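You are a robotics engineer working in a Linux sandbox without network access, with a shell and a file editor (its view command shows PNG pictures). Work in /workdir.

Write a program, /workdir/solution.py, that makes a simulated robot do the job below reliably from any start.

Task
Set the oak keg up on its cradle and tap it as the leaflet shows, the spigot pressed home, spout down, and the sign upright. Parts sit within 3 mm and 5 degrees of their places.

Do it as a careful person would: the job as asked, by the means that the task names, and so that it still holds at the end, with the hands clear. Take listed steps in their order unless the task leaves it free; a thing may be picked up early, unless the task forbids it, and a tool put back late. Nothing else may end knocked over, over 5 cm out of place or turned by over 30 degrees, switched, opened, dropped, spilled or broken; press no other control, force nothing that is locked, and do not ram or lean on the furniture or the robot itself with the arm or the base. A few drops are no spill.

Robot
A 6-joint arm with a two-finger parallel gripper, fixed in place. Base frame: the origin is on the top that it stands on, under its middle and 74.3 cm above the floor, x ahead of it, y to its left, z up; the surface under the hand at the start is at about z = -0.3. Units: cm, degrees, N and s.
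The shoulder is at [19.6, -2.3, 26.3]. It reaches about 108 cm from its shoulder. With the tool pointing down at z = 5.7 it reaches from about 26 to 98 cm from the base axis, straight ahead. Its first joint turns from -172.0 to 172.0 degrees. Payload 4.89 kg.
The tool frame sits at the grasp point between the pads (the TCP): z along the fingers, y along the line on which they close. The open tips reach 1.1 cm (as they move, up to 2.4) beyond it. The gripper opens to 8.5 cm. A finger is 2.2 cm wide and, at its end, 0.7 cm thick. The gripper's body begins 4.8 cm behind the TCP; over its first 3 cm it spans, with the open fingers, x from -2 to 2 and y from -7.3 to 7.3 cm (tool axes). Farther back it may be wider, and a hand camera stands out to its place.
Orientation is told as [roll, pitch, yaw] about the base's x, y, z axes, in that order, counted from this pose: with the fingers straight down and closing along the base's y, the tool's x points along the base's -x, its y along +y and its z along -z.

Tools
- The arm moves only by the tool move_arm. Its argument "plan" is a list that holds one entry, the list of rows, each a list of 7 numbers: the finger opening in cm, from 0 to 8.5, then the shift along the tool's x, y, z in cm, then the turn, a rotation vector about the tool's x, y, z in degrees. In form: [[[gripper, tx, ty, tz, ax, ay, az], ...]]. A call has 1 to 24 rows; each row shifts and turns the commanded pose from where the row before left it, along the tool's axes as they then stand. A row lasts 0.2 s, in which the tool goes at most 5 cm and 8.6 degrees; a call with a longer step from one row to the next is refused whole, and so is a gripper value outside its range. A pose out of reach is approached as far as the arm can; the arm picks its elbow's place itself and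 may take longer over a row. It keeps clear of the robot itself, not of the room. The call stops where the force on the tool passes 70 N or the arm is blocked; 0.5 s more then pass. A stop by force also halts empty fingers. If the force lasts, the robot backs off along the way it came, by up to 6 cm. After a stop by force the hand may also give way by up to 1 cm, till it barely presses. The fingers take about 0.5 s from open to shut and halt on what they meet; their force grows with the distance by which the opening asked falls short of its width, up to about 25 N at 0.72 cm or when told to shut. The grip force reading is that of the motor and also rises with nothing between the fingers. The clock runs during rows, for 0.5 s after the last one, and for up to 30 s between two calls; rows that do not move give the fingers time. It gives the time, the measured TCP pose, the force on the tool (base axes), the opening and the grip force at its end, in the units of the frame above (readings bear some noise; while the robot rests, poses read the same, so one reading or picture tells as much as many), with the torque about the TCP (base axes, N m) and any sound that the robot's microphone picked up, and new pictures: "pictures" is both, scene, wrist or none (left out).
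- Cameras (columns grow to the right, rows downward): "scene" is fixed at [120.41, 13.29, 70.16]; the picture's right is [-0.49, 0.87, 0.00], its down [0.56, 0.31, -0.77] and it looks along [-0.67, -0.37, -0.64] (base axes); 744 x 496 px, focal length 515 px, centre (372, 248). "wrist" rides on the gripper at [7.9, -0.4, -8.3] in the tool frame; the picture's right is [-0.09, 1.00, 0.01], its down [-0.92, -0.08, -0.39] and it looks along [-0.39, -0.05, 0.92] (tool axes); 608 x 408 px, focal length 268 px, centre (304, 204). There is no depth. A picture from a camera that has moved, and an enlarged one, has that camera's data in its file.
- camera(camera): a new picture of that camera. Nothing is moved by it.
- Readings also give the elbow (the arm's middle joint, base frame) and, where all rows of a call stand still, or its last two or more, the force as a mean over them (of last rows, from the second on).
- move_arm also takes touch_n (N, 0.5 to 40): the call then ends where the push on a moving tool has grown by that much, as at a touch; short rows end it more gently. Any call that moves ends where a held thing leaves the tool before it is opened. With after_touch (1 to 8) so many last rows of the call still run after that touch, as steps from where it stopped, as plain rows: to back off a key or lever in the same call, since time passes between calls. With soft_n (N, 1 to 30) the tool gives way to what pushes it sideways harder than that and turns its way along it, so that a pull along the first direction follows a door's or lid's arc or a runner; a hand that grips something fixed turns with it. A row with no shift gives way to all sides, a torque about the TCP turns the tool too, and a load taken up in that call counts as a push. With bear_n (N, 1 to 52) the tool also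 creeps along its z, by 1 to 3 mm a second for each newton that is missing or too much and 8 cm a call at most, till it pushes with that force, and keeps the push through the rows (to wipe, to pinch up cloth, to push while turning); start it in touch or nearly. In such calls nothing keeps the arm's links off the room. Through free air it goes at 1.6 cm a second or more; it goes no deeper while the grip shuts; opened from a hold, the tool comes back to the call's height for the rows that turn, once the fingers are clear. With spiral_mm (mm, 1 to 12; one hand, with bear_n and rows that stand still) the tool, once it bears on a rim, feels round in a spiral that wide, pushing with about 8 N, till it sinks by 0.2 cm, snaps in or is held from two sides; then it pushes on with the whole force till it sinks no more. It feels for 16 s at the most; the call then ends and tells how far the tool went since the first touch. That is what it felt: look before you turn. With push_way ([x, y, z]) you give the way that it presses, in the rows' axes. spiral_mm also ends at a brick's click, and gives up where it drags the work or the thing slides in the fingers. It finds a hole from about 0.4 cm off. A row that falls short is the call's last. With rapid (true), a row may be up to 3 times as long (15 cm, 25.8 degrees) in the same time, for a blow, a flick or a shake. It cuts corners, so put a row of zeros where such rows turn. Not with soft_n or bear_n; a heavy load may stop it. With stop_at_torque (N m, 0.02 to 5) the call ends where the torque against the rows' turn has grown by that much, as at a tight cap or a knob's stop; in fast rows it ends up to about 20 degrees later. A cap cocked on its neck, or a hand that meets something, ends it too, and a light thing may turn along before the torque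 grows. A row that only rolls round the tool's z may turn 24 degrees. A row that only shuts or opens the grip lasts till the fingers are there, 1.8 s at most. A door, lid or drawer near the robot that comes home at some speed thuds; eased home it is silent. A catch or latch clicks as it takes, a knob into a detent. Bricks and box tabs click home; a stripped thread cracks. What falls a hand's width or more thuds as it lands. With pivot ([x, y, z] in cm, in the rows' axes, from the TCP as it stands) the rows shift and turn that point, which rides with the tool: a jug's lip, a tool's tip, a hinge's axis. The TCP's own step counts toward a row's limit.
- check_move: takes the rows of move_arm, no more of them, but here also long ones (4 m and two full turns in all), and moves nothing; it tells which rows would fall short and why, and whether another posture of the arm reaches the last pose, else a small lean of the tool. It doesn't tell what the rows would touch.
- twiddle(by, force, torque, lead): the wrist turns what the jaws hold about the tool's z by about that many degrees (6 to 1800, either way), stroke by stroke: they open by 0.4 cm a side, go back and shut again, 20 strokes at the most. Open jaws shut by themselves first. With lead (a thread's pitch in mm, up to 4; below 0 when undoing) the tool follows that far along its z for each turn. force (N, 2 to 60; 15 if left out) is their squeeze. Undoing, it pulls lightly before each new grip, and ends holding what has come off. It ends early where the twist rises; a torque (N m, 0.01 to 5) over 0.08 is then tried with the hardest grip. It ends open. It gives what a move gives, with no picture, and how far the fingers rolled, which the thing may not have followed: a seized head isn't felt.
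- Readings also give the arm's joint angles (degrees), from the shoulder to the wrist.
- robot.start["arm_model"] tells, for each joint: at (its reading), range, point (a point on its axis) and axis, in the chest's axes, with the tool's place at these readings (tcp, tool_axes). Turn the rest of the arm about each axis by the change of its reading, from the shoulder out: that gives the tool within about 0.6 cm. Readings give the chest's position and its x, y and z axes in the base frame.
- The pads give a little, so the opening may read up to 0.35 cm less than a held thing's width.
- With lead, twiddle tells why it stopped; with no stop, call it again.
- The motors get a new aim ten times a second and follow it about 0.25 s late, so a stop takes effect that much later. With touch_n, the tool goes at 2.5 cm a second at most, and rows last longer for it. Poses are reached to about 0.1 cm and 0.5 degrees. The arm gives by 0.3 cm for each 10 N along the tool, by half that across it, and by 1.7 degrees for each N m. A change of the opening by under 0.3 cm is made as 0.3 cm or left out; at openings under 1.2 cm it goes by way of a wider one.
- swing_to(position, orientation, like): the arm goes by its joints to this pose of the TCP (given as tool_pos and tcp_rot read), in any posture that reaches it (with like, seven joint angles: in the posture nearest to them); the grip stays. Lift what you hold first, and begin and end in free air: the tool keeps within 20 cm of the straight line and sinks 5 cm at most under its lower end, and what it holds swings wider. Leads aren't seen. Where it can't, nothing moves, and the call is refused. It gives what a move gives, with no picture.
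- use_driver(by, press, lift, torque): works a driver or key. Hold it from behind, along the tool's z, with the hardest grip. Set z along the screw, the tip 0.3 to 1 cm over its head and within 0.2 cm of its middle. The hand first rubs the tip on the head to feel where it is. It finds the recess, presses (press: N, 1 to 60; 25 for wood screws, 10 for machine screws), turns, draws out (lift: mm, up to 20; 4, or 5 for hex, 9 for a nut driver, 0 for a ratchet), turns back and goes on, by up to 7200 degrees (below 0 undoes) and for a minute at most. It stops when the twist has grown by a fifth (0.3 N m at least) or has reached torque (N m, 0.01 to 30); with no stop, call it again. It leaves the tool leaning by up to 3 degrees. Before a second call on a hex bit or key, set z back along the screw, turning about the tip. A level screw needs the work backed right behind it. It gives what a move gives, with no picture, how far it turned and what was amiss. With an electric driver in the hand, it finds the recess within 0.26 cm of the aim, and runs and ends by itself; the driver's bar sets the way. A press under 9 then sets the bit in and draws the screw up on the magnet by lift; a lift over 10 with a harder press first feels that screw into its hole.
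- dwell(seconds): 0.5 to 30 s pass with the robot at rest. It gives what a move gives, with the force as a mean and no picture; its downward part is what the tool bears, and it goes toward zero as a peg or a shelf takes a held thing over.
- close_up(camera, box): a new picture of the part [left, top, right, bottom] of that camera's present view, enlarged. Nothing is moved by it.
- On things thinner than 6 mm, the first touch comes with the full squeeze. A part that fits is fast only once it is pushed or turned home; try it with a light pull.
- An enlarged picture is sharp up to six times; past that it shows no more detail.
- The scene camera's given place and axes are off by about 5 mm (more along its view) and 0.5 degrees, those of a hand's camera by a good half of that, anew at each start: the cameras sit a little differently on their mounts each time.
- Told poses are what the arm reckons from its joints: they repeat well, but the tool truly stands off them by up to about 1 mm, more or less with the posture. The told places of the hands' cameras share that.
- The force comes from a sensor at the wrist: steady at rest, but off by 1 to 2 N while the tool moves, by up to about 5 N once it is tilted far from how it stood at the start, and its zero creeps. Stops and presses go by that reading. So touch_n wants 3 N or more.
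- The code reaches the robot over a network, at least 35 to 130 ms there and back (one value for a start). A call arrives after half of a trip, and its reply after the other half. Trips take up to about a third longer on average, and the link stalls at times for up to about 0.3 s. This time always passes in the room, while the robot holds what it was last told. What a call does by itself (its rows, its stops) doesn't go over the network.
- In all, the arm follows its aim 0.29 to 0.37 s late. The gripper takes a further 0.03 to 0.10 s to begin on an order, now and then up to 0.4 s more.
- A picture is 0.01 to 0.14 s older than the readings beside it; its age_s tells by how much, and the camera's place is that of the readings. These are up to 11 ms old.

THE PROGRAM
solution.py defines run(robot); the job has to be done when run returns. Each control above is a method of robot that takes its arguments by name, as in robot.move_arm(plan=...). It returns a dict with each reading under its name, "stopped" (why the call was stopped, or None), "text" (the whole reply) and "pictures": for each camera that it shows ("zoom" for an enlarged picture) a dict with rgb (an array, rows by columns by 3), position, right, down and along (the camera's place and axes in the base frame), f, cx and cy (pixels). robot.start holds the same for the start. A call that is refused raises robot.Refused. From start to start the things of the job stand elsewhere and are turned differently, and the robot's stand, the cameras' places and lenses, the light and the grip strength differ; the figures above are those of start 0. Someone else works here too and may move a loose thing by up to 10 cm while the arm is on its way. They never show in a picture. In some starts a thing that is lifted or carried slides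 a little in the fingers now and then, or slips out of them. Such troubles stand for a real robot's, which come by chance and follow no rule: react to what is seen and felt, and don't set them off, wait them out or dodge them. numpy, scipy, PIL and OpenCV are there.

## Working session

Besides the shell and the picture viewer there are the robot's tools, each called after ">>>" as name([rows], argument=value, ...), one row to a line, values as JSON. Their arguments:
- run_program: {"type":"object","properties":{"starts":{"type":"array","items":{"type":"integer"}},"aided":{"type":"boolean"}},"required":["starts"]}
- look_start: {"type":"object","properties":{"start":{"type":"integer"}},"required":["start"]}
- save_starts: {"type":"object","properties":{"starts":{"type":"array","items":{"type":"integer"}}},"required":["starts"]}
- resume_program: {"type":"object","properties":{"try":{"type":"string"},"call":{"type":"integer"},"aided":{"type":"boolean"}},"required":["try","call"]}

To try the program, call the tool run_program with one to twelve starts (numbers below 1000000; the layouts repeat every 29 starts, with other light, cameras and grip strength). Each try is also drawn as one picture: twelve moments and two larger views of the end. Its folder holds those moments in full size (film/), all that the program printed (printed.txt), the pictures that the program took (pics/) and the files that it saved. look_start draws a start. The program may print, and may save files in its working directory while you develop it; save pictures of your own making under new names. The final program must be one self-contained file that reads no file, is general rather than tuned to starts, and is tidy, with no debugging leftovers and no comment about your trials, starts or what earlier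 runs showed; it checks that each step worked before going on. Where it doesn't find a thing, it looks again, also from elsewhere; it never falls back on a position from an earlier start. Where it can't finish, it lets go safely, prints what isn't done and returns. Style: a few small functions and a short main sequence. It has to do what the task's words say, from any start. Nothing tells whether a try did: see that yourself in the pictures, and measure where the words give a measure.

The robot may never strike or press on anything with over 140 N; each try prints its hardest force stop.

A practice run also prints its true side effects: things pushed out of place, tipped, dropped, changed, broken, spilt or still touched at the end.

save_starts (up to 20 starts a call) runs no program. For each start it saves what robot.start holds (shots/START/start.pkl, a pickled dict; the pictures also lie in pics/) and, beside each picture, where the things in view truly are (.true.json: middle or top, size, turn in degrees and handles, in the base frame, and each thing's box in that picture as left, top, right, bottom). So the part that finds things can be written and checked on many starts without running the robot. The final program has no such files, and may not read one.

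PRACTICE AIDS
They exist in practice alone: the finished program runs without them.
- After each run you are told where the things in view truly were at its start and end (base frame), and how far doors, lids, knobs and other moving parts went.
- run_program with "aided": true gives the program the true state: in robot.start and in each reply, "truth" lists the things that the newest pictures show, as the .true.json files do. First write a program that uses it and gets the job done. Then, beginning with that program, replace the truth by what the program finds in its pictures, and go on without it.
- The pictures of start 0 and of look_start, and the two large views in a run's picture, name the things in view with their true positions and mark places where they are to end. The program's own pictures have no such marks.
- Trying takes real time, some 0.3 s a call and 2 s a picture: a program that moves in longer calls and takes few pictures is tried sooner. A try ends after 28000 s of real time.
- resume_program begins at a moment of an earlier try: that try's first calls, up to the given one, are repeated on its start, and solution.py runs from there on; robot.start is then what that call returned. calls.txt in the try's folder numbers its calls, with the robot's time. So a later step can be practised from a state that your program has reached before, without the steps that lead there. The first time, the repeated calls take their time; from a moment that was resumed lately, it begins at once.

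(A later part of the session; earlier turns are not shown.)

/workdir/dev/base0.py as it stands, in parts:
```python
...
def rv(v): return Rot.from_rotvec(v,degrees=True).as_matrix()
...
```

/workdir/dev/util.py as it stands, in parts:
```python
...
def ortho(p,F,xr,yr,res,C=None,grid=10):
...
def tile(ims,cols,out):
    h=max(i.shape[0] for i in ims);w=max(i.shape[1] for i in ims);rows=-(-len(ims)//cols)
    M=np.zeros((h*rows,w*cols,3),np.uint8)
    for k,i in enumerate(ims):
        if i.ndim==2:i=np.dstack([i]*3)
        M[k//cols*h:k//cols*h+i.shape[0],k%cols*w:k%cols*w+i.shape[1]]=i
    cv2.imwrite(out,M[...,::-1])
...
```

View /workdir/tmp/a.png

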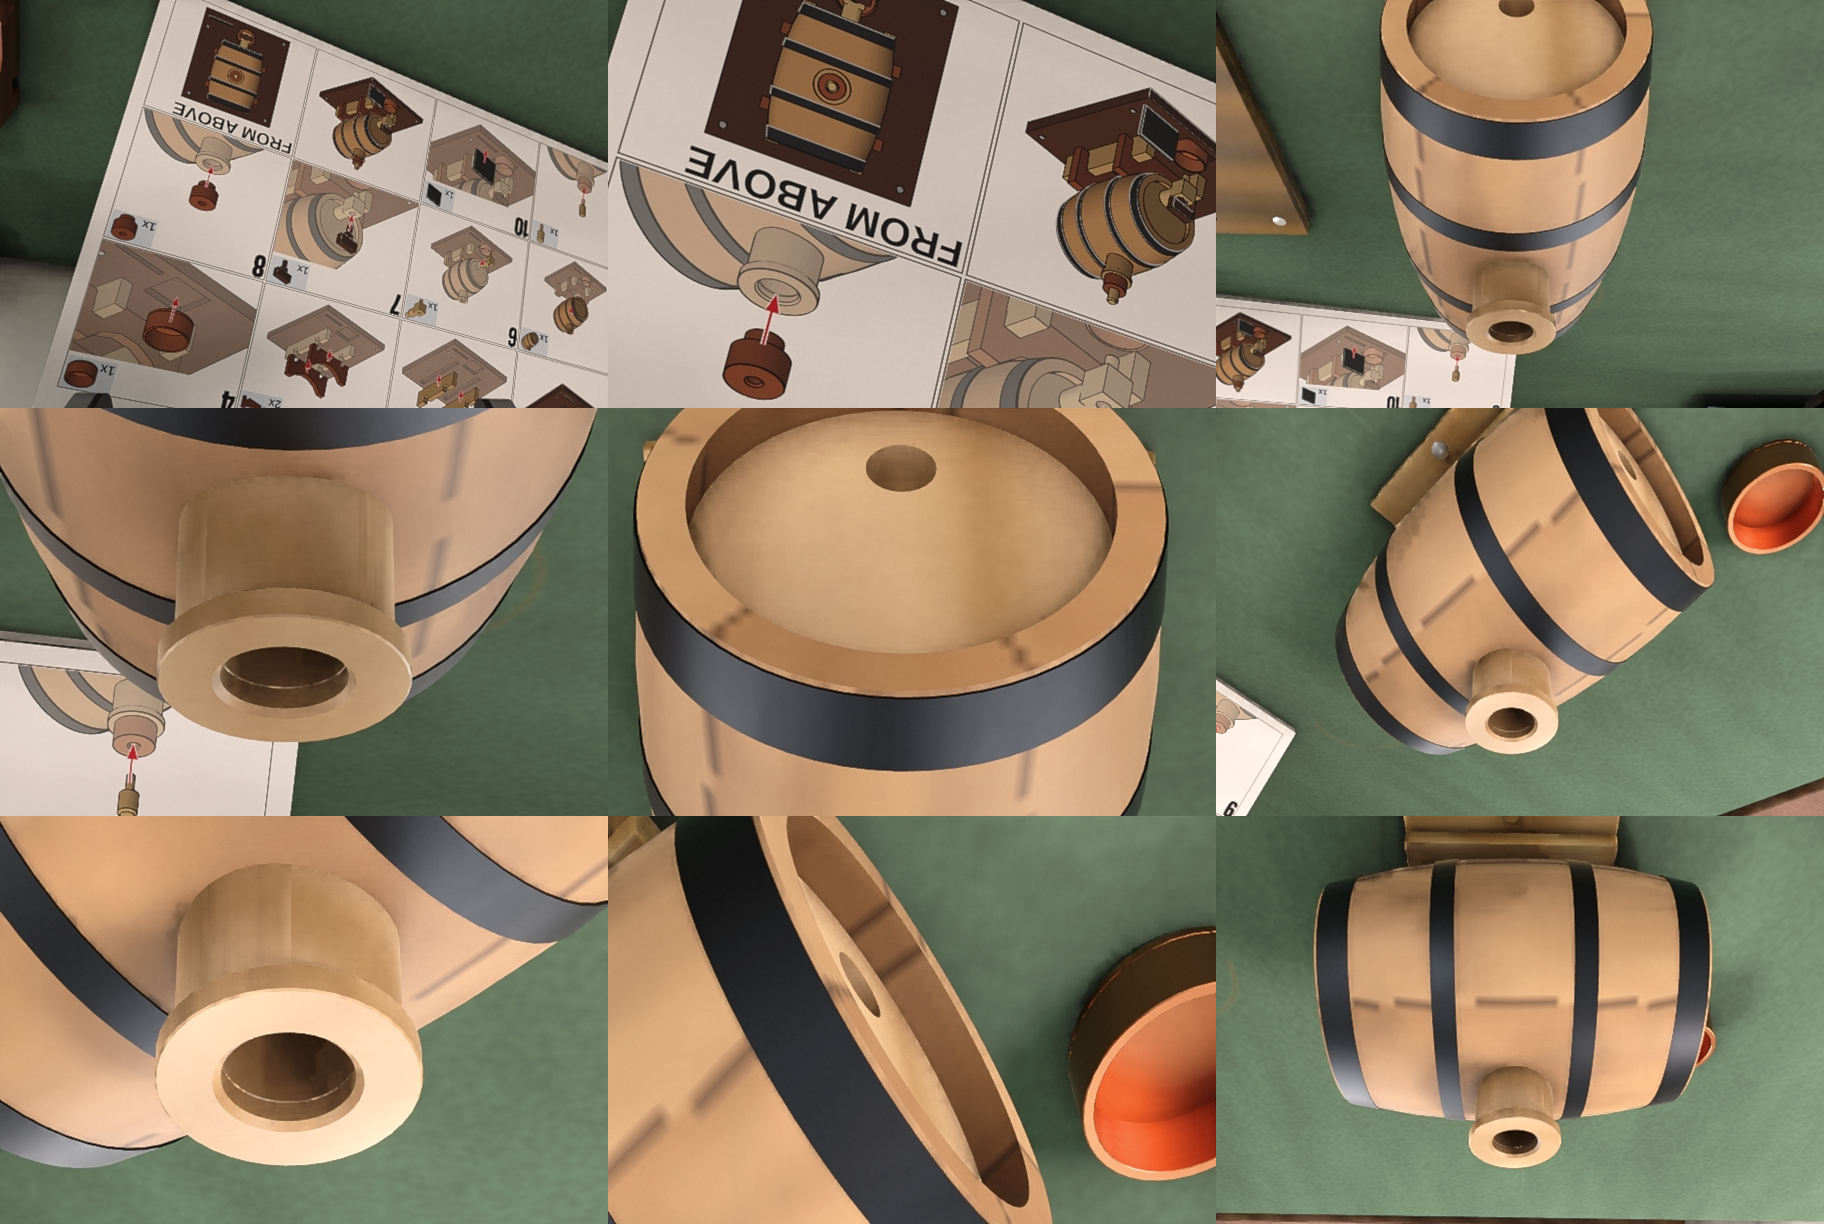

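```bash
cd /workdir/dev; cp ../runs/005_start12/log.pkl m12.pkl; cp ../runs/003_start1/log.pkl m1.pkl; cat > e3.py <<'E'
from util import *
L=pickle.load(open('m12.pkl','rb'))
tile([cv2.resize(L[i]['rgb'][::-1,::-1],None,fx=.7,fy=.7,interpolation=cv2.INTER_AREA) for i in [55,57,61,63,76,78,86,88,90,92,94,96,98,100,104,68]],4,'../tmp/a.png')
E
python3 e3.py
```

```text
(no output)
```

View /workdir/tmp/a.png

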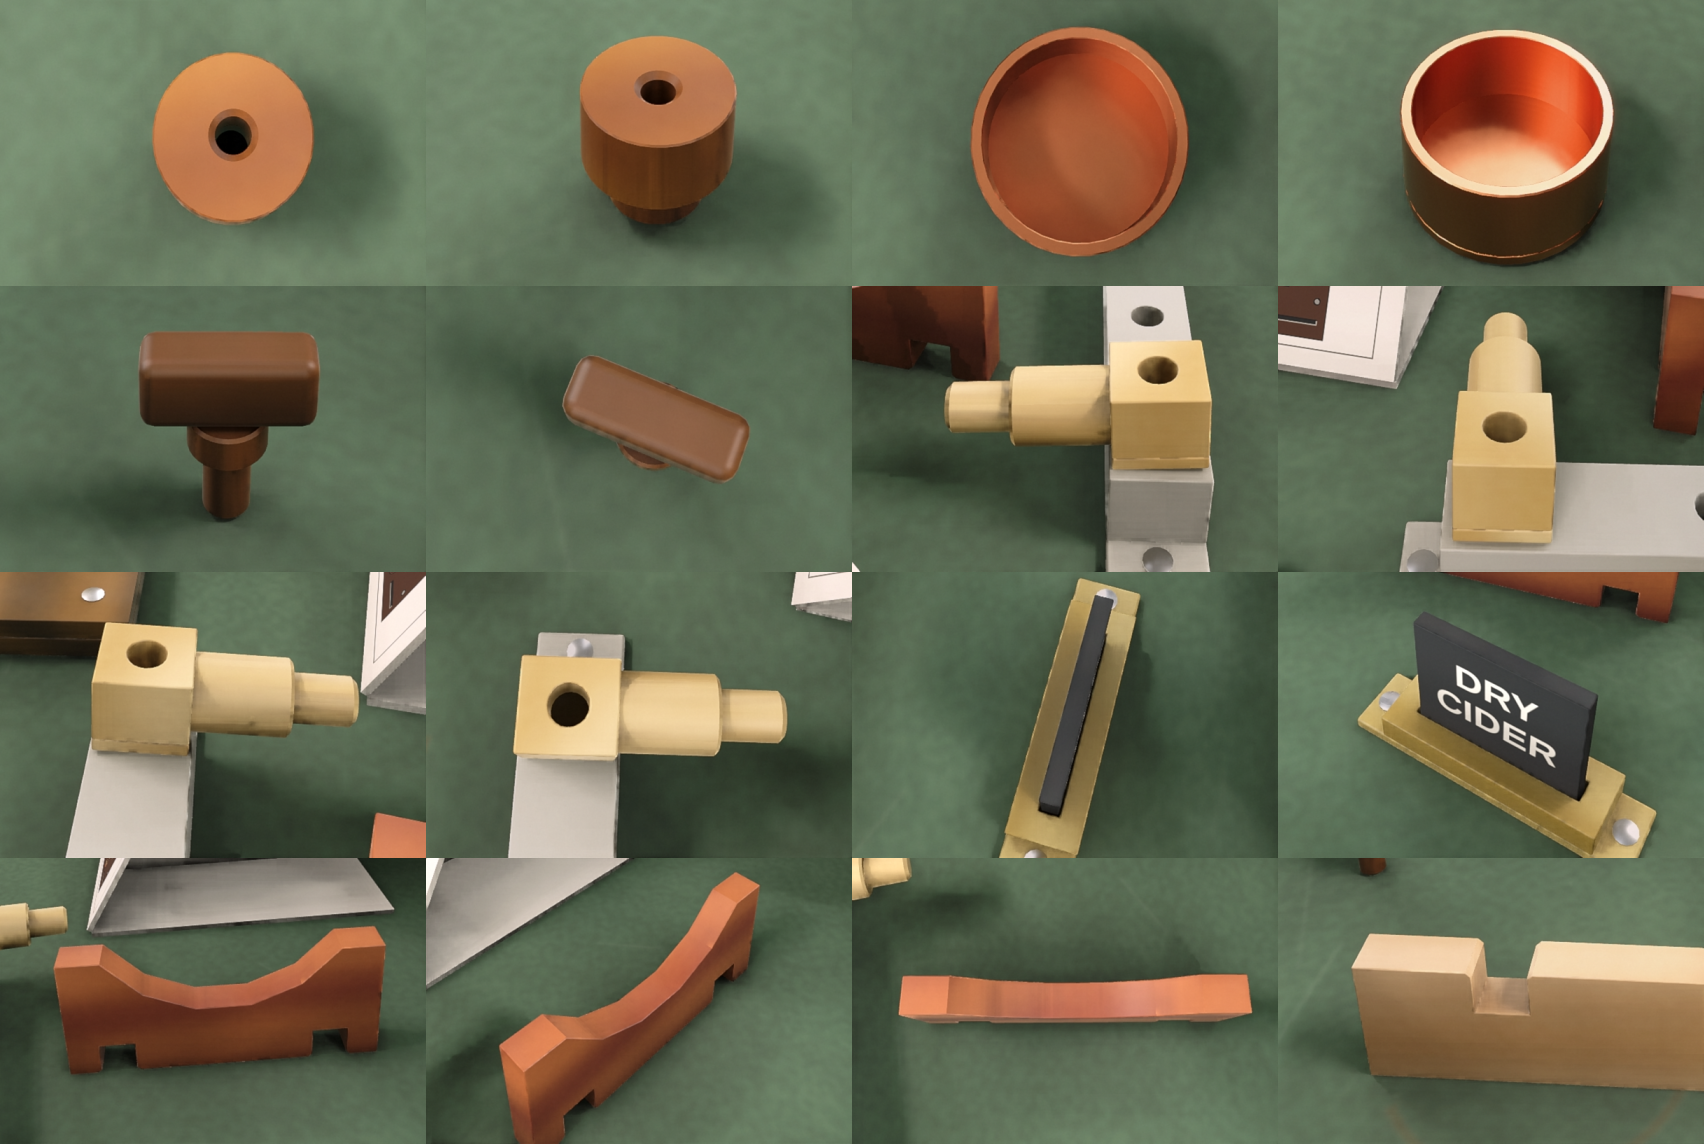

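```bash
cd /workdir; mkdir -p src
cat > src/10_geometry.py <<'E'
"""Set the oak keg up on its cradle and tap it, in the order of the leaflet.

Every part has a small 3-D model. The models are found and fitted by their edges in the
cameras' pictures, and the same models keep the arm's moves clear of the things around.
Lengths are in cm, angles in degrees, poses are 4 x 4 matrices in the base frame.
"""
import itertools
from functools import cached_property, lru_cache

import cv2
import numpy as np
from numpy.linalg import inv, norm
from scipy.ndimage import maximum_filter
from scipy.spatial import ConvexHull
from scipy.spatial.transform import Rotation


class Trouble(Exception):
    """A step has not worked."""


# ---------------------------------------------------------------- poses

def shift(x=0.0, y=0.0, z=0.0):
    pose = np.eye(4)
    pose[:3, 3] = x, y, z
    return pose


def turn(x=0.0, y=0.0, z=0.0):
    """The turn by a rotation vector."""
    pose = np.eye(4)
    pose[:3, :3] = cv2.Rodrigues(np.radians([x, y, z]))[0]
    return pose


def nudge(six):
    return shift(*six[:3]) @ turn(*six[3:6])


def offset(a, b):
    """The shift and rotation vector that lead from pose a to pose b, in the axes of a."""
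    step = inv(a) @ b
    return np.r_[step[:3, 3], Rotation.from_matrix(step[:3, :3]).as_rotvec(degrees=True)]


def apply(pose, points):
    return np.asarray(points) @ pose[:3, :3].T + pose[:3, 3]


def heading(vector):
    return np.degrees(np.arctan2(vector[1], vector[0]))


def angle(u, v):
    return np.degrees(np.arccos(np.clip(np.dot(u, v) / norm(u) / norm(v), -1, 1)))


def tilt(pose):
    return angle(pose[:3, 2], [0, 0, 1])


def grid(*axes):
    return np.stack(np.meshgrid(*axes, indexing='ij'), -1)


# ---------------------------------------------------------------- shapes

class Shape:
    """Convex solids, with points on their edges and rings on their round sides.

    An edge point is [place, direction]; a ring is [centre, axis, radius, slope].
    """

    def __init__(self, solids=(), edges=(), rings=()):
        self.solids = list(solids)
        self.edges = np.reshape(edges, (-1, 6))
        self.rings = np.reshape(rings, (-1, 8))

    def __add__(self, other):
        return Shape(self.solids + other.solids, np.r_[self.edges, other.edges], np.r_[self.rings, other.rings])

    def moved(self, pose=np.eye(4), scale=1.0):
        edges, rings = self.edges.copy(), self.rings.copy()
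        for rows in edges, rings:
            rows[:, :3] = apply(pose, rows[:, :3]) * scale
            rows[:, 3:6] = rows[:, 3:6] @ pose[:3, :3].T
        rings[:, 6] *= scale
        return Shape([apply(pose, solid) * scale for solid in self.solids], edges, rings)

    @cached_property
    def corners(self):
        return np.concatenate(self.solids)

    @cached_property
    def faces(self):
        return [np.unique(ConvexHull(solid).equations.round(4), axis=0) for solid in self.solids]

    def hides(self, eye, points, margin=-0.03):
        """Which of the points cannot be seen from the eye."""
        hidden = np.zeros(len(points), bool)
        for faces in self.faces:
            at_eye = faces[:, :3] @ eye + faces[:, 3] - margin
            rate = (points - eye) @ faces[:, :3].T + 1e-12
            crossing = -at_eye / rate
            hidden |= np.where(rate < 0, crossing, 0).max(1) < np.where(rate > 0, crossing, 1).min(1)
        return hidden

    def outline(self, eye):
        """The edge points, sides of round things included, that the eye can see."""
        centre, axis, radius, slope = np.split(self.rings, [3, 6, 7], axis=1)
        height = ((eye - centre) * axis).sum(1, keepdims=True)
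        toward = eye - centre - height * axis
        reach = norm(toward, axis=1, keepdims=True) + 1e-9
        cos = (radius + slope * height) / reach
        found = [self.edges]
        for side in 1, -1:
            out = (cos * toward + side * np.sqrt(np.abs(1 - cos ** 2)) * np.cross(axis, toward)) / reach
            found.append(np.c_[centre + radius * out, axis + slope * out][np.abs(cos[:, 0]) < 0.9])
        found = np.concatenate(found)
        sight = found[:, :3] - eye
        found = found[norm(np.cross(sight, found[:, 3:]), axis=1) > 0.25 * norm(sight, axis=1)]
        return found[~self.hides(eye, found[:, :3])]


def lines(corners, closed=True, pitch=0.25):
    corners = np.array(corners, float)
    edges = []
    for a, b in zip(corners, np.roll(corners, -1, 0) if closed else corners[1:]):
        count = round(norm(b - a) / pitch)
        edges += [np.r_[a + (b - a) * (i + 0.5) / count, (b - a) / norm(b - a)] for i in range(count)]
    return Shape(edges=edges)


def rectangle(x, y, z, half_x, half_y, pitch=0.25):
    return lines([(x + i * half_x, y + j * half_y, z) for i, j in ((-1, -1), (1, -1), (1, 1), (-1, 1))], pitch=pitch)


def circle(radius, z):
    a = np.linspace(0, 2 * np.pi, int(16 + 12 * radius), endpoint=False)
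    return Shape(edges=np.c_[radius * np.cos(a), radius * np.sin(a), z + 0 * a, -np.sin(a), np.cos(a), 0 * a])


def block(x, y, z):
    """A solid without edges, from its extents."""
    return Shape([grid(x, y, z).reshape(-1, 3).astype(float)])


def lathe(*profile, rims=()):
    """A convex solid turned about z, from (radius, z) pairs; rims are the numbers of its sharp ones."""
    a = np.linspace(0, 2 * np.pi, 24, endpoint=False)
    solid = np.concatenate([np.c_[r * np.cos(a), r * np.sin(a), z + 0 * a] for r, z in profile])
    rings = []
    for (r0, z0), (r1, z1) in zip(profile, profile[1:]):
        count = int((z1 - z0) / (0.1 + 0.04 * r0))
        rings += [[0, 0, z0 + t * (z1 - z0), 0, 0, 1, r0 + t * (r1 - r0), (r1 - r0) / (z1 - z0)]
                  for t in (np.arange(count) + 0.5) / max(count, 1)]
    return sum((circle(*profile[i]) for i in rims), Shape([solid], rings=rings))


def plank(half, *columns):
    """A plank that is mirrored in x, from the columns (x0, x1, bottom, top at x0, top at x1) of its right half."""
    columns = [(-b, -a, low, hb, ha) for a, b, low, ha, hb in columns[::-1] if a > 0] + list(columns)
    path = [p for a, b, _, ha, hb in columns for p in ((a, ha), (b, hb))]
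    path += [p for a, b, low, _, _ in columns[::-1] for p in ((b, low), (a, low))]
    path = np.array([p for p, _ in itertools.groupby(path)], float)
    bends = np.array([angle(p - a, b - p) for a, p, b in zip(np.roll(path, 1, 0), path, np.roll(path, -1, 0))])
    solids = [np.array([(x, y, z) for x, z in ((a, low), (b, low), (a, ha), (b, hb)) for y in (-half, half)])
              for a, b, low, ha, hb in columns]
    sides = [lines([(x, y, z) for x, z in path[bends > 1]]) for y in (-half, half)]
    across = [lines([(x, -half, z), (x, half, z)], False, 0.15) for x, z in path[bends > 30]]
    return sum(sides + across, Shape(solids))


E
cat > dev/e4.py <<'E'
from util import *
L=pickle.load(open('m12.pkl','rb'))
F=pose(rv([0,0,179]),[31.6,-45.4,-.4])@pose(p=[-17.7,-15.5,1.58])
F[:3,:3]*=.987
tile([ortho(L[i],F,[-12,12],[-14,14],.032,grid=2) for i in [1,6]],2,'../tmp/a.png')
E
cd dev; python3 e4.py
```

```text
(no output)
```

View /workdir/tmp/a.png

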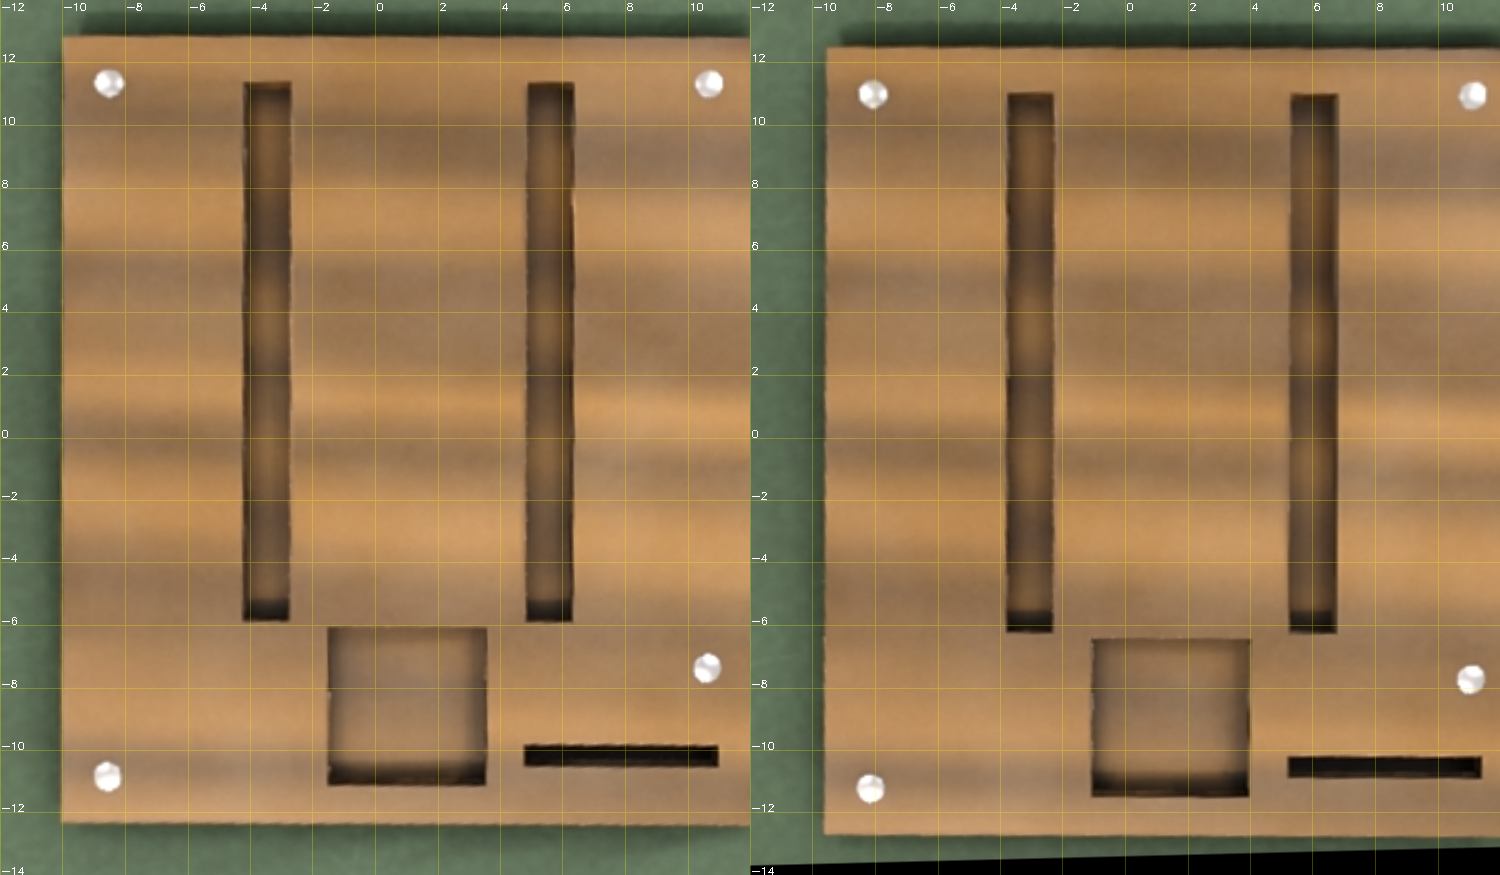

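View /workdir/tmp/a.png

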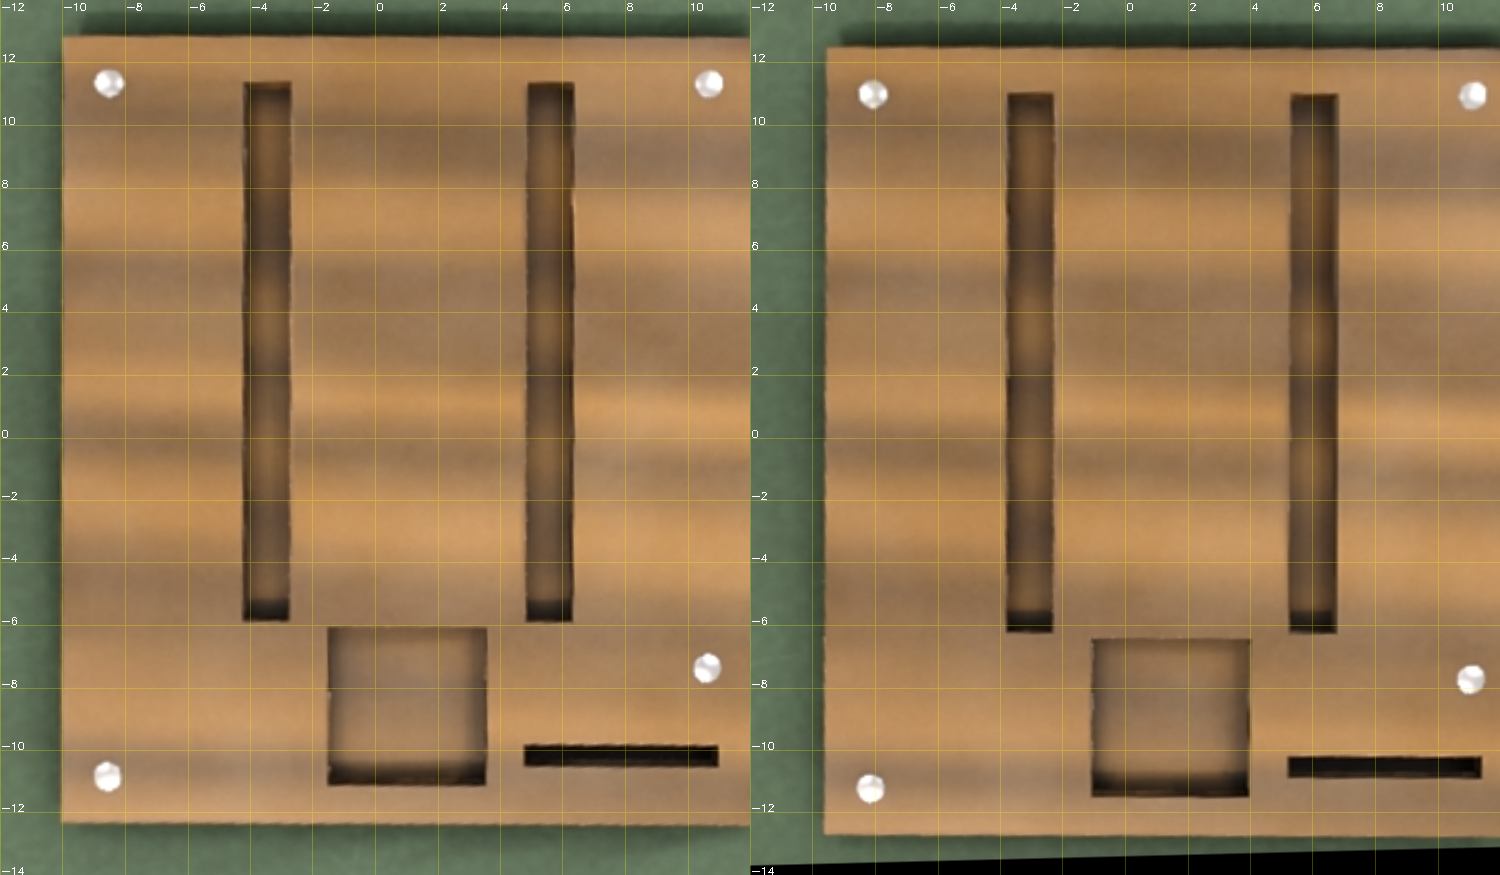

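```bash
cd /workdir; python3 - <<'E'
s=open('src/10_geometry.py').read()
s=s.replace("""            rate = (points - eye) @ faces[:, :3].T + 1e-12
""","""            if at_eye.max() < 0:
                continue
            rate = (points - eye) @ faces[:, :3].T + 1e-12
""")
open('src/10_geometry.py','w').write(s)
E
./build.sh; cd dev; time python3 meas.py
```

```text
[-0.101 -0.072 -0.122  0.     0.    -0.218  0.253 -0.195  0.315 -0.13  -0.041  0.086  0.001] 
 [[ 0.004  0.003 -0.008  0.006  0.006  0.007]
 [ 0.084  0.104  0.026 -0.106  0.063  0.011]
 [-0.237 -0.075 -0.01   0.097 -0.269 -0.03 ]
 [ 0.066  0.049  0.054 -0.058  0.054  0.031]
 [ 0.    -0.001  0.015 -0.026  0.028 -0.016]
 [ 0.007 -0.029 -0.078  0.034  0.015 -0.035]
 [ 0.078 -0.052  0.001  0.052  0.102  0.032]]
[[ -1.     -0.021   0.     48.426]
 [  0.021  -1.      0.    -32.67 ]
 [  0.      0.      1.      1.058]
 [  0.      0.      0.      1.   ]] 0.9880463578996422
w=10.989, y0=-14.986, y1=10.001, sx=4.496, sw=0.753, sl=8.573, ry=-11.254, rw=2.526, gx=6.794, gy=-12.804, gl=3.076, gw=0.349 | pose [ 0.006 -0.083  0.024  0.     0.    -0.026] med 0.4 jit 0.185
[-0.02  -0.066  0.095  0.     0.    -0.052  0.367 -0.113  0.057 -0.138 -0.02   0.149  0.005] 
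 [[ 0.004 -0.014 -0.012  0.002  0.015  0.004]
 [ 0.011  0.007  0.011  0.013  0.007  0.008]
 [-0.008  0.012 -0.005  0.013 -0.02  -0.001]
 [-0.001 -0.006  0.004  0.008 -0.014  0.014]
 [ 0.013 -0.004  0.003 -0.003  0.013 -0.009]
 [-0.013  0.007  0.001 -0.021  0.013 -0.024]
 [-0.004 -0.002 -0.001 -0.015 -0.014  0.01 ]]
[[ -1.     -0.023   0.     48.443]
 [  0.023  -1.      0.    -32.522]
 [  0.      0.      1.      1.177]
 [  0.      0.      0.      1.   ]] 0.9931118283094827
real	0m5.759s
user	0m8.443s
sys	0m0.374s
```

```bash
cd /workdir/dev; cat > e5.py <<'E'
from meas import *
import inspect
L=pickle.load(open('m12.pkl','rb'));B,E,s=pickle.load(open('c12.pkl','rb'))
V=[mkview(p,E) for p in L]
p0={k:v.default for k,v in inspect.signature(board).parameters.items()}
refine(board,p0,[v for i,v in enumerate(V[:35]) if i%5],B,[0,0,0,0,0,1],s)
z0=B[2,3]-1.6*s;print(z0)
S=np.diag([s,s,s,1])
def o(i,F,xr,yr,res,g=1): return util.ortho(L[i],F,xr,yr,res,V[i].pose,g)
side=turn(x=90)
ims=[o(98,shift(24.4,-54.6,z0)@turn(z=76)@S@shift(y=.7)@side,[-7.5,7.5],[-1,8],.025),
o(67,shift(32.4,-10.9,z0)@turn(z=-94)@S@shift(y=.7)@side,[-5,10],[-1,8],.025),
o(47,shift(73.5,-31.9,6.1)@turn(z=89)@S@side,[-10,10],[-3,10],.0334),
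o(76,shift(22.9,-21.9,z0)@turn(z=-112)@S@side,[-4,4],[-.5,4.8],.0134),
o(92,shift(31.6,-45.4,3.4)@turn(z=-91)@S,[-4,4],[-2.5,2.5],.0134),
o(41,shift(73.5,-31.9,6.1)@turn(z=179)@S@shift(y=-8.25)@side,[-6,6],[-5,3],.02)]
util.tile(ims,3,'../tmp/a.png')
E
python3 e5.py
```

```text
w=10.988, y0=-14.984, y1=10.003, sx=4.496, sw=0.754, sl=8.572, ry=-11.250, rw=2.526, gx=6.794, gy=-12.800, gl=3.076, gw=0.350 | pose [ 0.     0.     0.     0.     0.    -0.007] med 0.37 jit 0.026
-0.4122893666079961
```

View /workdir/tmp/a.png

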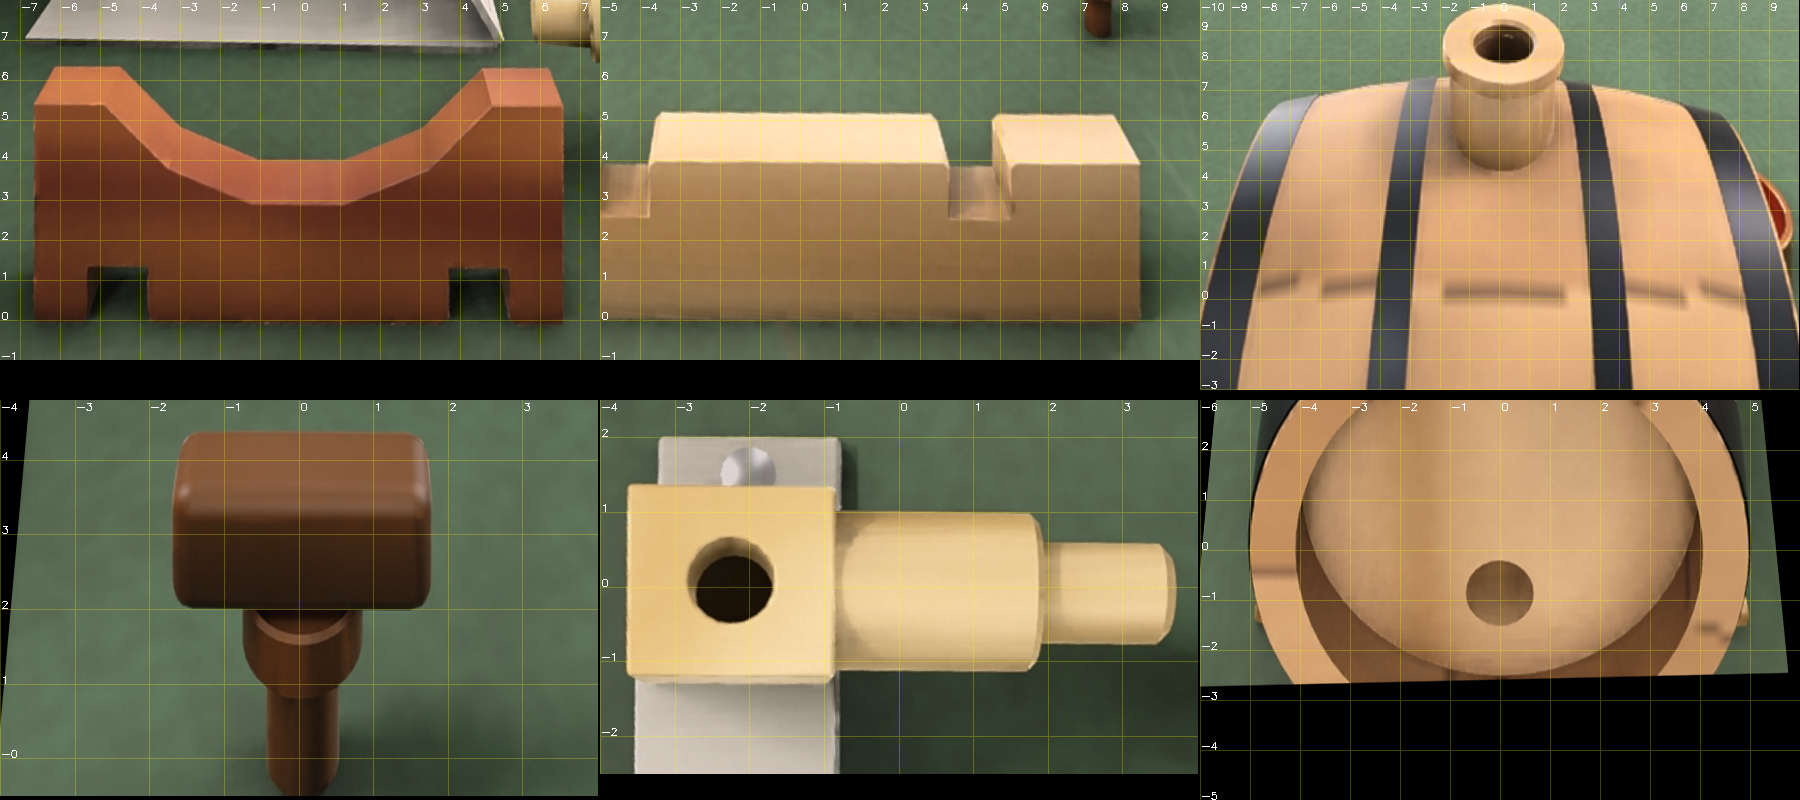

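```bash
cd /workdir/dev; cat > e6.py <<'E'
from meas import *
import inspect
L=pickle.load(open('m12.pkl','rb'));B,E,s=pickle.load(open('c12.pkl','rb'));s*=.999
V=[mkview(p,E) for p in L];z0=B[2,3]-1.6*s
ALONG=turn(x=-90)
def rail(t=.7,a=3.75,b=5.25,l=8.5,h=4,n=2.6): return plank(t,(-a,a,0,h,h),(a,b,0,n,n),(b,l,0,h,h))
def saddle(t=.7,x1=1.15,z1=2.97,x2=3.27,z2=3.85,x3=4.88,h=5.5,a=3.74,b=5.26,n=1.4,l=6.6):
    za=z2+(h-z2)*(a-x2)/(x3-x2)
    return plank(t,(-x1,x1,0,z1,z1),(x1,x2,0,z1,z2),(x2,a,0,z2,za),(a,x3,n,za,h),(x3,b,n,h,h),(b,l,0,h,h))
def bung(r=1.5,h=2.6,m=1.0,q=.95,ho=.47,hi=.35): return lathe((q,0),(q,m),rims=[0])+lathe((r,m),(r,h),rims=[0,1])+circle(ho,h)
def peg(r=.7,h=3.4,m=1.6,q=.3,c=.15,c2=.15): return lathe((q,0),(q,m),rims=[0])+lathe((r,m),(r,h-c),(r-c2,h),rims=[0,1,2])
def dish(r=2.4,h=2.4,q=2.17,b=2.4): return lathe((b,0),(r,h),rims=[0,1])+circle(q,h)
def handle(q=.5,m=1.5,r=.8,m2=2.2,lo=2.7,h=4.1,l=1.7,t=.65,c=.08):
    return lathe((q,0),(q,m),rims=[0])+lathe((r,m),(r,m2),rims=[0,1])+plank(t,(-l,l,lo,h,h))
def sign(t=.3,l=3,h=5.5): return plank(t,(-l,l,0,h,h))
def spigot(w=1.2,d=1.3,up=1.2,lo=1.2,ho=.55,r=1.05,y1=4.1,q=.65,y2=5.8,c=.1,hy=0):
    return plank(d,(-w,w,-lo,up,up))+circle(ho,up).moved(shift(y=hy))+(lathe((r,d),(r,y1-c),(r-c,y1),rims=[0,1])+lathe((q,y1),(q,y2-c),(q-c,y2),rims=[0,2])).moved(ALONG)
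def keg(r0=5.9,y1=2.2,r1=5.87,y2=3.2,r2=5.8,y3=6.6,r3=5.35,y4=8.15,r4=5.03,l=8.25,ri=4.08,yh=7.2,zh=-2.3,rh=.7,rn=1.7,rl=1.95,zl=8.1,zt=8.6,rb=1.1):
    P=[(r1,y1),(r2,y2),(r3,y3),(r4,y4)]
    body=lathe(*[(r,-y) for r,y in P[::-1]],(r0,0),*P,rims=[0,1,2,3,5,6,7,8])+circle(ri,l)+circle(ri,-l)
    return body.moved(ALONG)+lathe((rn,5.6),(rn,zl))+lathe((rl,zl),(rl,zt),rims=[0,1])+circle(rb,zt)
def tap(yh=7.2,zh=-2.3,rh=.7,xh=0): return circle(rh,-yh).moved(shift(xh,0,zh)@ALONG)+block((0,1),(0,1),(0,1))
def P0(f): return {k:v.default for k,v in inspect.signature(f).parameters.items()}
ims=[]
def do(f,ix,pose,free,show):
    vs=[V[i] for i in ix]
    pose,ag=fit_pose(f().moved(scale=s),vs,pose,np.array(free)*[.5,.5,.5,3,3,3],.3)
    print(f.__name__,round(ag,2),end=' ')
    sh,pose=refine(f,P0(f),vs,pose,free,s)
    print('    ',pose[:3,3]-[0,0,z0],tilt(pose).round(2),agreement(sh,vs,pose).round(2))
    for i in show: ims.append(cv2.resize(draw(V[i],sh,pose)[::-1,::-1],None,fx=.75,fy=.75,interpolation=cv2.INTER_AREA))
    return pose
if __name__=='__main__':
    fl=[1,1,0,0,0,1]
    do(rail,[67,68,70,71,73,74],shift(32.4,-10.9,z0)@turn(z=-94),fl,[70])
    do(saddle,[98,100,102,104],shift(24.4,-54.6,z0)@turn(z=76),fl,[100])
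    do(bung,[55,57,59],shift(72.5,-9.9,z0),[1,1,0,0,0,0],[57])
    do(peg,[80,82,84],shift(20.9,-33.6,z0),[1,1,0,0,0,0],[80])
    do(dish,[61,63,65],shift(81.7,-21.3,z0),[1,1,0,0,0,0],[63])
    do(handle,[76,78,79,81,66,69],shift(22.9,-21.9,z0)@turn(z=-112),fl,[76,78])
    do(sign,[94,96,79,81,85],shift(9.8,-40.6,z0+.4)@turn(z=179),[1,1,0,1,0,1],[96])
    do(spigot,[86,88,90,92],shift(31.6,-45.4,3.2)@turn(z=179)@turn(x=-3)@shift(y=-2.25),[1]*6,[86,90])
    K=do(keg,[39,40,41,43,44,45,47,48,49,51,52,53],shift(73.5,-31.9,6.3)@turn(z=179)@turn(x=2),[1]*6,[43,40])
    do(tap,[41,45,39,43],K,[0]*6,[])
    util.tile(ims,4,'../tmp/a.png')
E
time python3 e6.py
```

```text
rail 0.79 t=0.708, a=3.755, b=5.261, l=8.523, h=3.949, n=2.540 | pose [ 0.005 -0.054  0.     0.     0.    -0.017] med 0.41 jit 0.031
     [ 32.392 -10.853   0.   ] 0.0 0.94
saddle 0.84 t=0.707, x1=1.148, z1=2.947, x2=3.265, z2=3.826, x3=4.843, h=5.425, a=3.768, b=5.279, n=1.377, l=6.615 | pose [-0.01  -0.018  0.     0.     0.     0.033] med 0.42 jit 0.023
     [ 24.349 -54.636   0.   ] 0.0 0.95
bung 0.91 r=1.507, h=2.537, m=0.982, q=0.983, ho=0.472, hi=0.350? | pose [0.018 0.001 0.    0.    0.    0.   ] med 0.57 jit 0.03
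     [72.511 -9.929  0.   ] 0.0 0.95
peg 0.94 r=0.710, h=3.335, m=1.580, q=0.309, c=0.203, c2=0.205 | pose [-0.027 -0.001  0.     0.     0.     0.   ] med 0.21 jit 0.029
     [ 20.917 -33.618   0.   ] 0.0 0.95
dish 0.96 r=2.408, h=2.297, q=2.162, b=2.383 | pose [ 0.022 -0.037  0.     0.     0.     0.   ] med 0.89 jit 0.033
     [ 81.694 -21.322   0.   ] 0.0 0.96
handle 0.49 q=0.459, m=1.837, r=0.789, m2=2.511, lo=2.756, h=4.035, l=1.662, t=0.582, c=0.080? | pose [0.003 0.096 0.    0.    0.    0.244] med 1.0 jit 0.043
     [ 22.962 -21.98    0.   ] 0.0 0.69
sign 0.61 t=0.304, l=2.985, h=5.503 | pose [-0.024  0.055  0.     0.115  0.    -0.047] med 0.72 jit 0.054
     [  9.777 -40.605   0.399] 0.73 0.71
spigot 0.97 w=1.206, d=1.307, up=1.184, lo=1.167, ho=0.541, r=1.060, y1=4.065, q=0.679, y2=5.835, c=0.138, hy=0.002 | pose [-0.005 -0.007  0.011 -0.334  0.264 -0.003] med 0.45 jit 0.021
     [ 31.61  -43.21    3.985] 3.28 0.97
keg 0.54 r0=6.021, y1=2.406, r1=5.981, y2=3.414, r2=5.841, y3=6.806, r3=5.348, y4=8.175, r4=5.051, l=8.260, ri=4.096, yh=7.200?, zh=-2.300?, rh=0.700?, rn=1.756, rl=2.006, zl=8.148, zt=8.618, rb=1.139 | pose [-0.005  0.161 -0.125 -0.267 -0.161  0.252] med 0.68 jit 0.032
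     [ 73.466 -31.989   6.578] 1.5 0.91Traceback (most recent call last):
  File "/workdir/dev/e6.py", line 44, in <module>
    do(tap,[41,45,39,43],K,[0]*6,[])
    ~~^^^^^^^^^^^^^^^^^^^^^^^^^^^^^^
  File "/workdir/dev/e6.py", line 27, in do
    pose,ag=fit_pose(f().moved(scale=s),vs,pose,np.array(free)*[.5,.5,.5,3,3,3],.3)
            ~~~~~~~~^^^^^^^^^^^^^^^^^^^^^^^^^^^^^^^^^^^^^^^^^^^^^^^^^^^^^^^^^^^^^^^
  File "/workdir/dev/sol.py", line 351, in fit_pose
    x = fit_edges(shape, views, lambda x: cameras @ (nudge(x) @ rest), spread, np.geomspace(reach, 0.06, 7), screen)
  File "/workdir/dev/sol.py", line 327, in fit_edges
    weighted = slopes.T * trust / (1 + ((miss + slopes @ step) / limit) ** 2) ** 2
               ~~~~~~~~~^~~~~~~
ValueError: operands could not be broadcast together with shapes (0,) (83,) 

real	0m4.492s
user	0m5.730s
sys	0m0.336s
```

View /workdir/tmp/a.png

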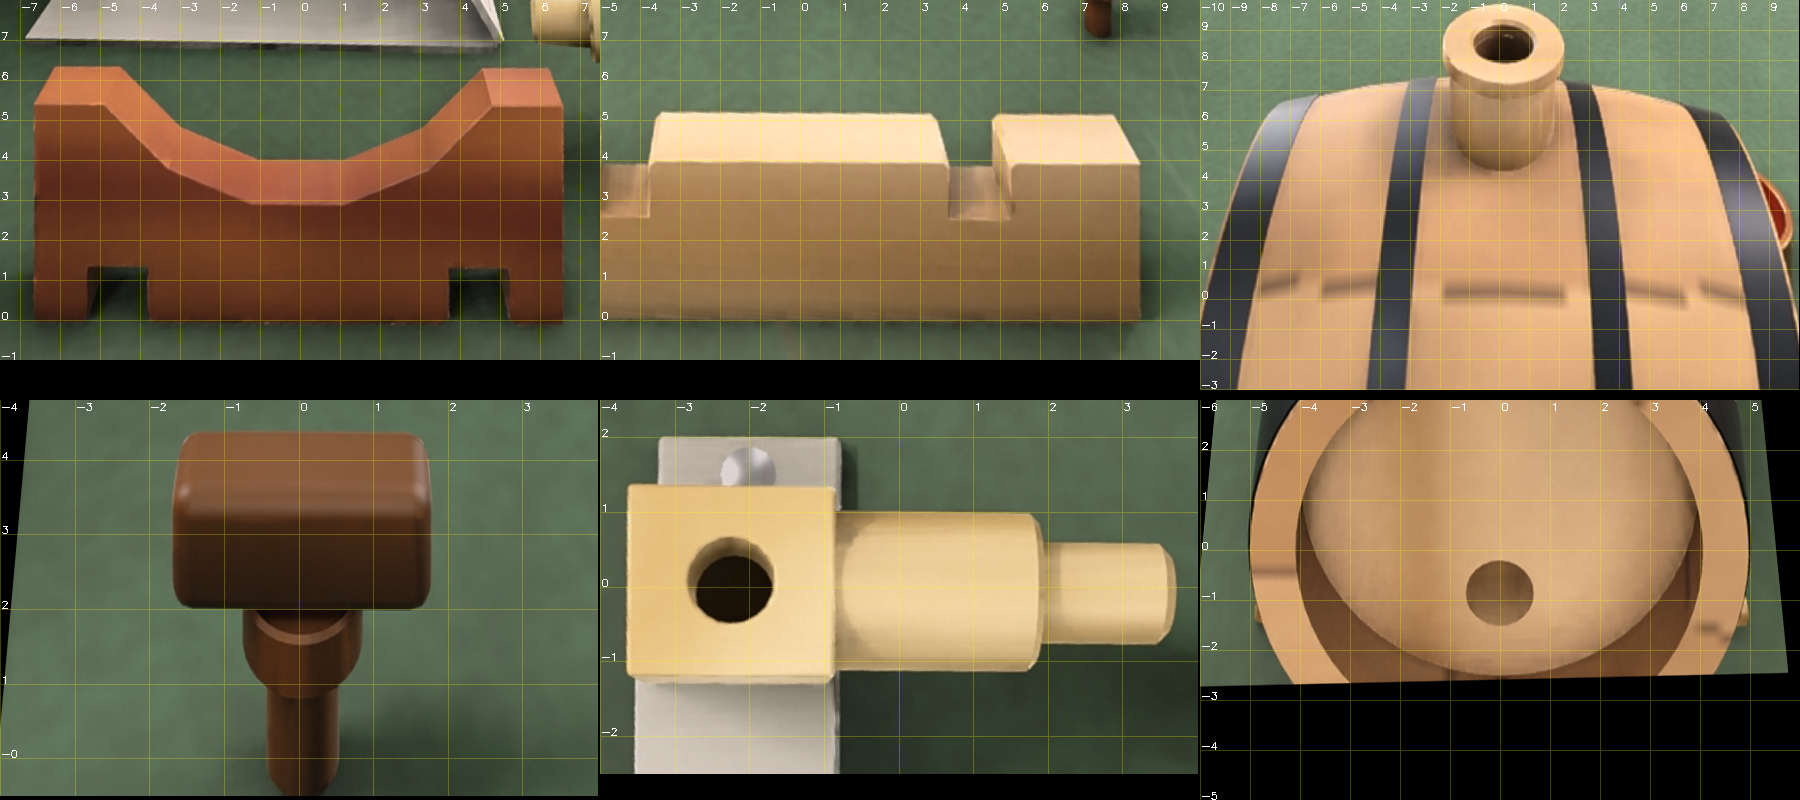

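```bash
cd /workdir/dev; cat > e7.py <<'E'
from e6 import *
import e6
z0-=.06
def rod(a,b,r):
    a,b=np.array(a,float),np.array(b,float);d=b-a;ax=np.cross([0,0,1],d);ang=angle([0,0,1],d)
    return lathe((r,0),(r,norm(d))).moved(shift(*a)@turn(*(ax/(norm(ax)+1e-9)*ang)))
def handle(q=.46,m=1.8,r=.8,m2=2.55,lo=2.75,h=4.1,l=1.7,t=.6,c=.25):
    C=grid((c-l,l-c),(c-t,t-c),(lo+c,h-c)).reshape(-1,3)
    R=sum((rod(a,b,c) for a,b in itertools.combinations(C,2) if (a!=b).sum()==1),Shape())
    return lathe((q,0),(q,m),rims=[0])+lathe((r,m),(r,m2),rims=[0,1])+Shape([R.corners],rings=R.rings)
do(handle,[76,78,79,81,66,69],shift(22.95,-21.95,z0)@turn(z=-112),[1,1,0,0,0,1],[76,78])
def keg2(r0=6.0,y1=2.4,r1=5.98,y2=3.41,r2=5.84,y3=6.8,r3=5.35,y4=8.17,r4=5.05,l=8.25,ri=4.1,rn=1.75,rl=2,zl=8.15,zt=8.6,rb=1.14): return keg(**locals())
K=do(keg2,[39,40,41,43,44,45,47,48,49,51,52,53],shift(73.47,-31.99,6.16)@turn(z=179)@turn(x=1.5),[1]*6,[43,40])
# tap hole centre from two views
from scipy.optimize import minimize
best=max((agreement(tap(y,z).moved(scale=s),[V[41],V[45]],K),y,z) for y in np.arange(6.6,7.8,.05) for z in np.arange(-3,-1.5,.05));print(best)
sh,_=refine(tap,dict(yh=best[1],zh=best[2],rh=.7,xh=0),[V[i] for i in(41,45,39,43)],K,[0]*6,s,jit=.005)
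ims.append(cv2.resize(draw(V[41],sh,K)[::-1,::-1],None,fx=.75,fy=.75,interpolation=cv2.INTER_AREA))
do(sign,[94,96,79,81,85],shift(9.8,-40.6,z0+.4)@turn(z=179),[1,1,0,1,0,1],[96])
def holder(l=7,t=1.3,h=2.7,fl=8.6,fh=.3,a=-5.5,b=0,c=4.5,ra=.6,rb=.55,rc=.4): return plank(t,(-l,l,0,h,h),(l,fl,0,fh,fh))+circle(rb,h).moved(shift(b))+circle(rc,h).moved(shift(c))
S=np.diag([s,s,s,1])
def o(i,F,xr,yr,res,g=1): return util.ortho(L[i],F,xr,yr,res,V[i].pose,g)
ims.append(o(91,B@S@shift(z=1.2),[12,32],[4,17],.044,2));ims.append(o(93,B@S@shift(z=0),[32,46],[4,13],.031,2))
util.tile(ims,4,'../tmp/a.png')
print(inv(B)@K)
E
time python3 e7.py
```

```text
handle 0.68 q=0.457, m=1.894, r=0.792, m2=2.705, lo=2.625, h=4.262, l=1.697, t=0.589, c=0.328 | pose [-0.007  0.032  0.     0.     0.     0.023] med 0.63 jit 0.046
     [ 22.953 -21.97   -0.06 ] 0.0 0.76
keg2 0.91 r0=6.020, y1=2.406, r1=5.975, y2=3.410, r2=5.862, y3=6.808, r3=5.350, y4=8.175, r4=5.055, l=8.263, ri=4.099, rn=1.756, rl=2.005, zl=8.140, zt=8.610, rb=1.138 | pose [ 0.016 -0.002 -0.006 -0.093 -0.134 -0.019] med 0.64 jit 0.032
     [ 73.469 -31.993   6.585] 1.56 0.92
(np.float64(0.8214285714285714), np.float64(7.299999999999997), np.float64(-2.3500000000000023))
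yh=7.262, zh=-2.432, rh=0.727, xh=-0.016 | pose [0. 0. 0. 0. 0. 0.] med 0.3 jit 0.001
sign 0.63 t=0.305, l=2.985, h=5.557 | pose [-0.02   0.056  0.     0.166  0.    -0.068] med 0.79 jit 0.055
     [  9.774 -40.607   0.339] 0.71 0.71
[[  1.      0.     -0.    -25.007]
 [ -0.      1.     -0.027  -1.095]
 [  0.      0.027   1.      4.998]
 [  0.      0.      0.      1.   ]]
real	0m3.652s
user	0m4.637s
sys	0m0.208s
```

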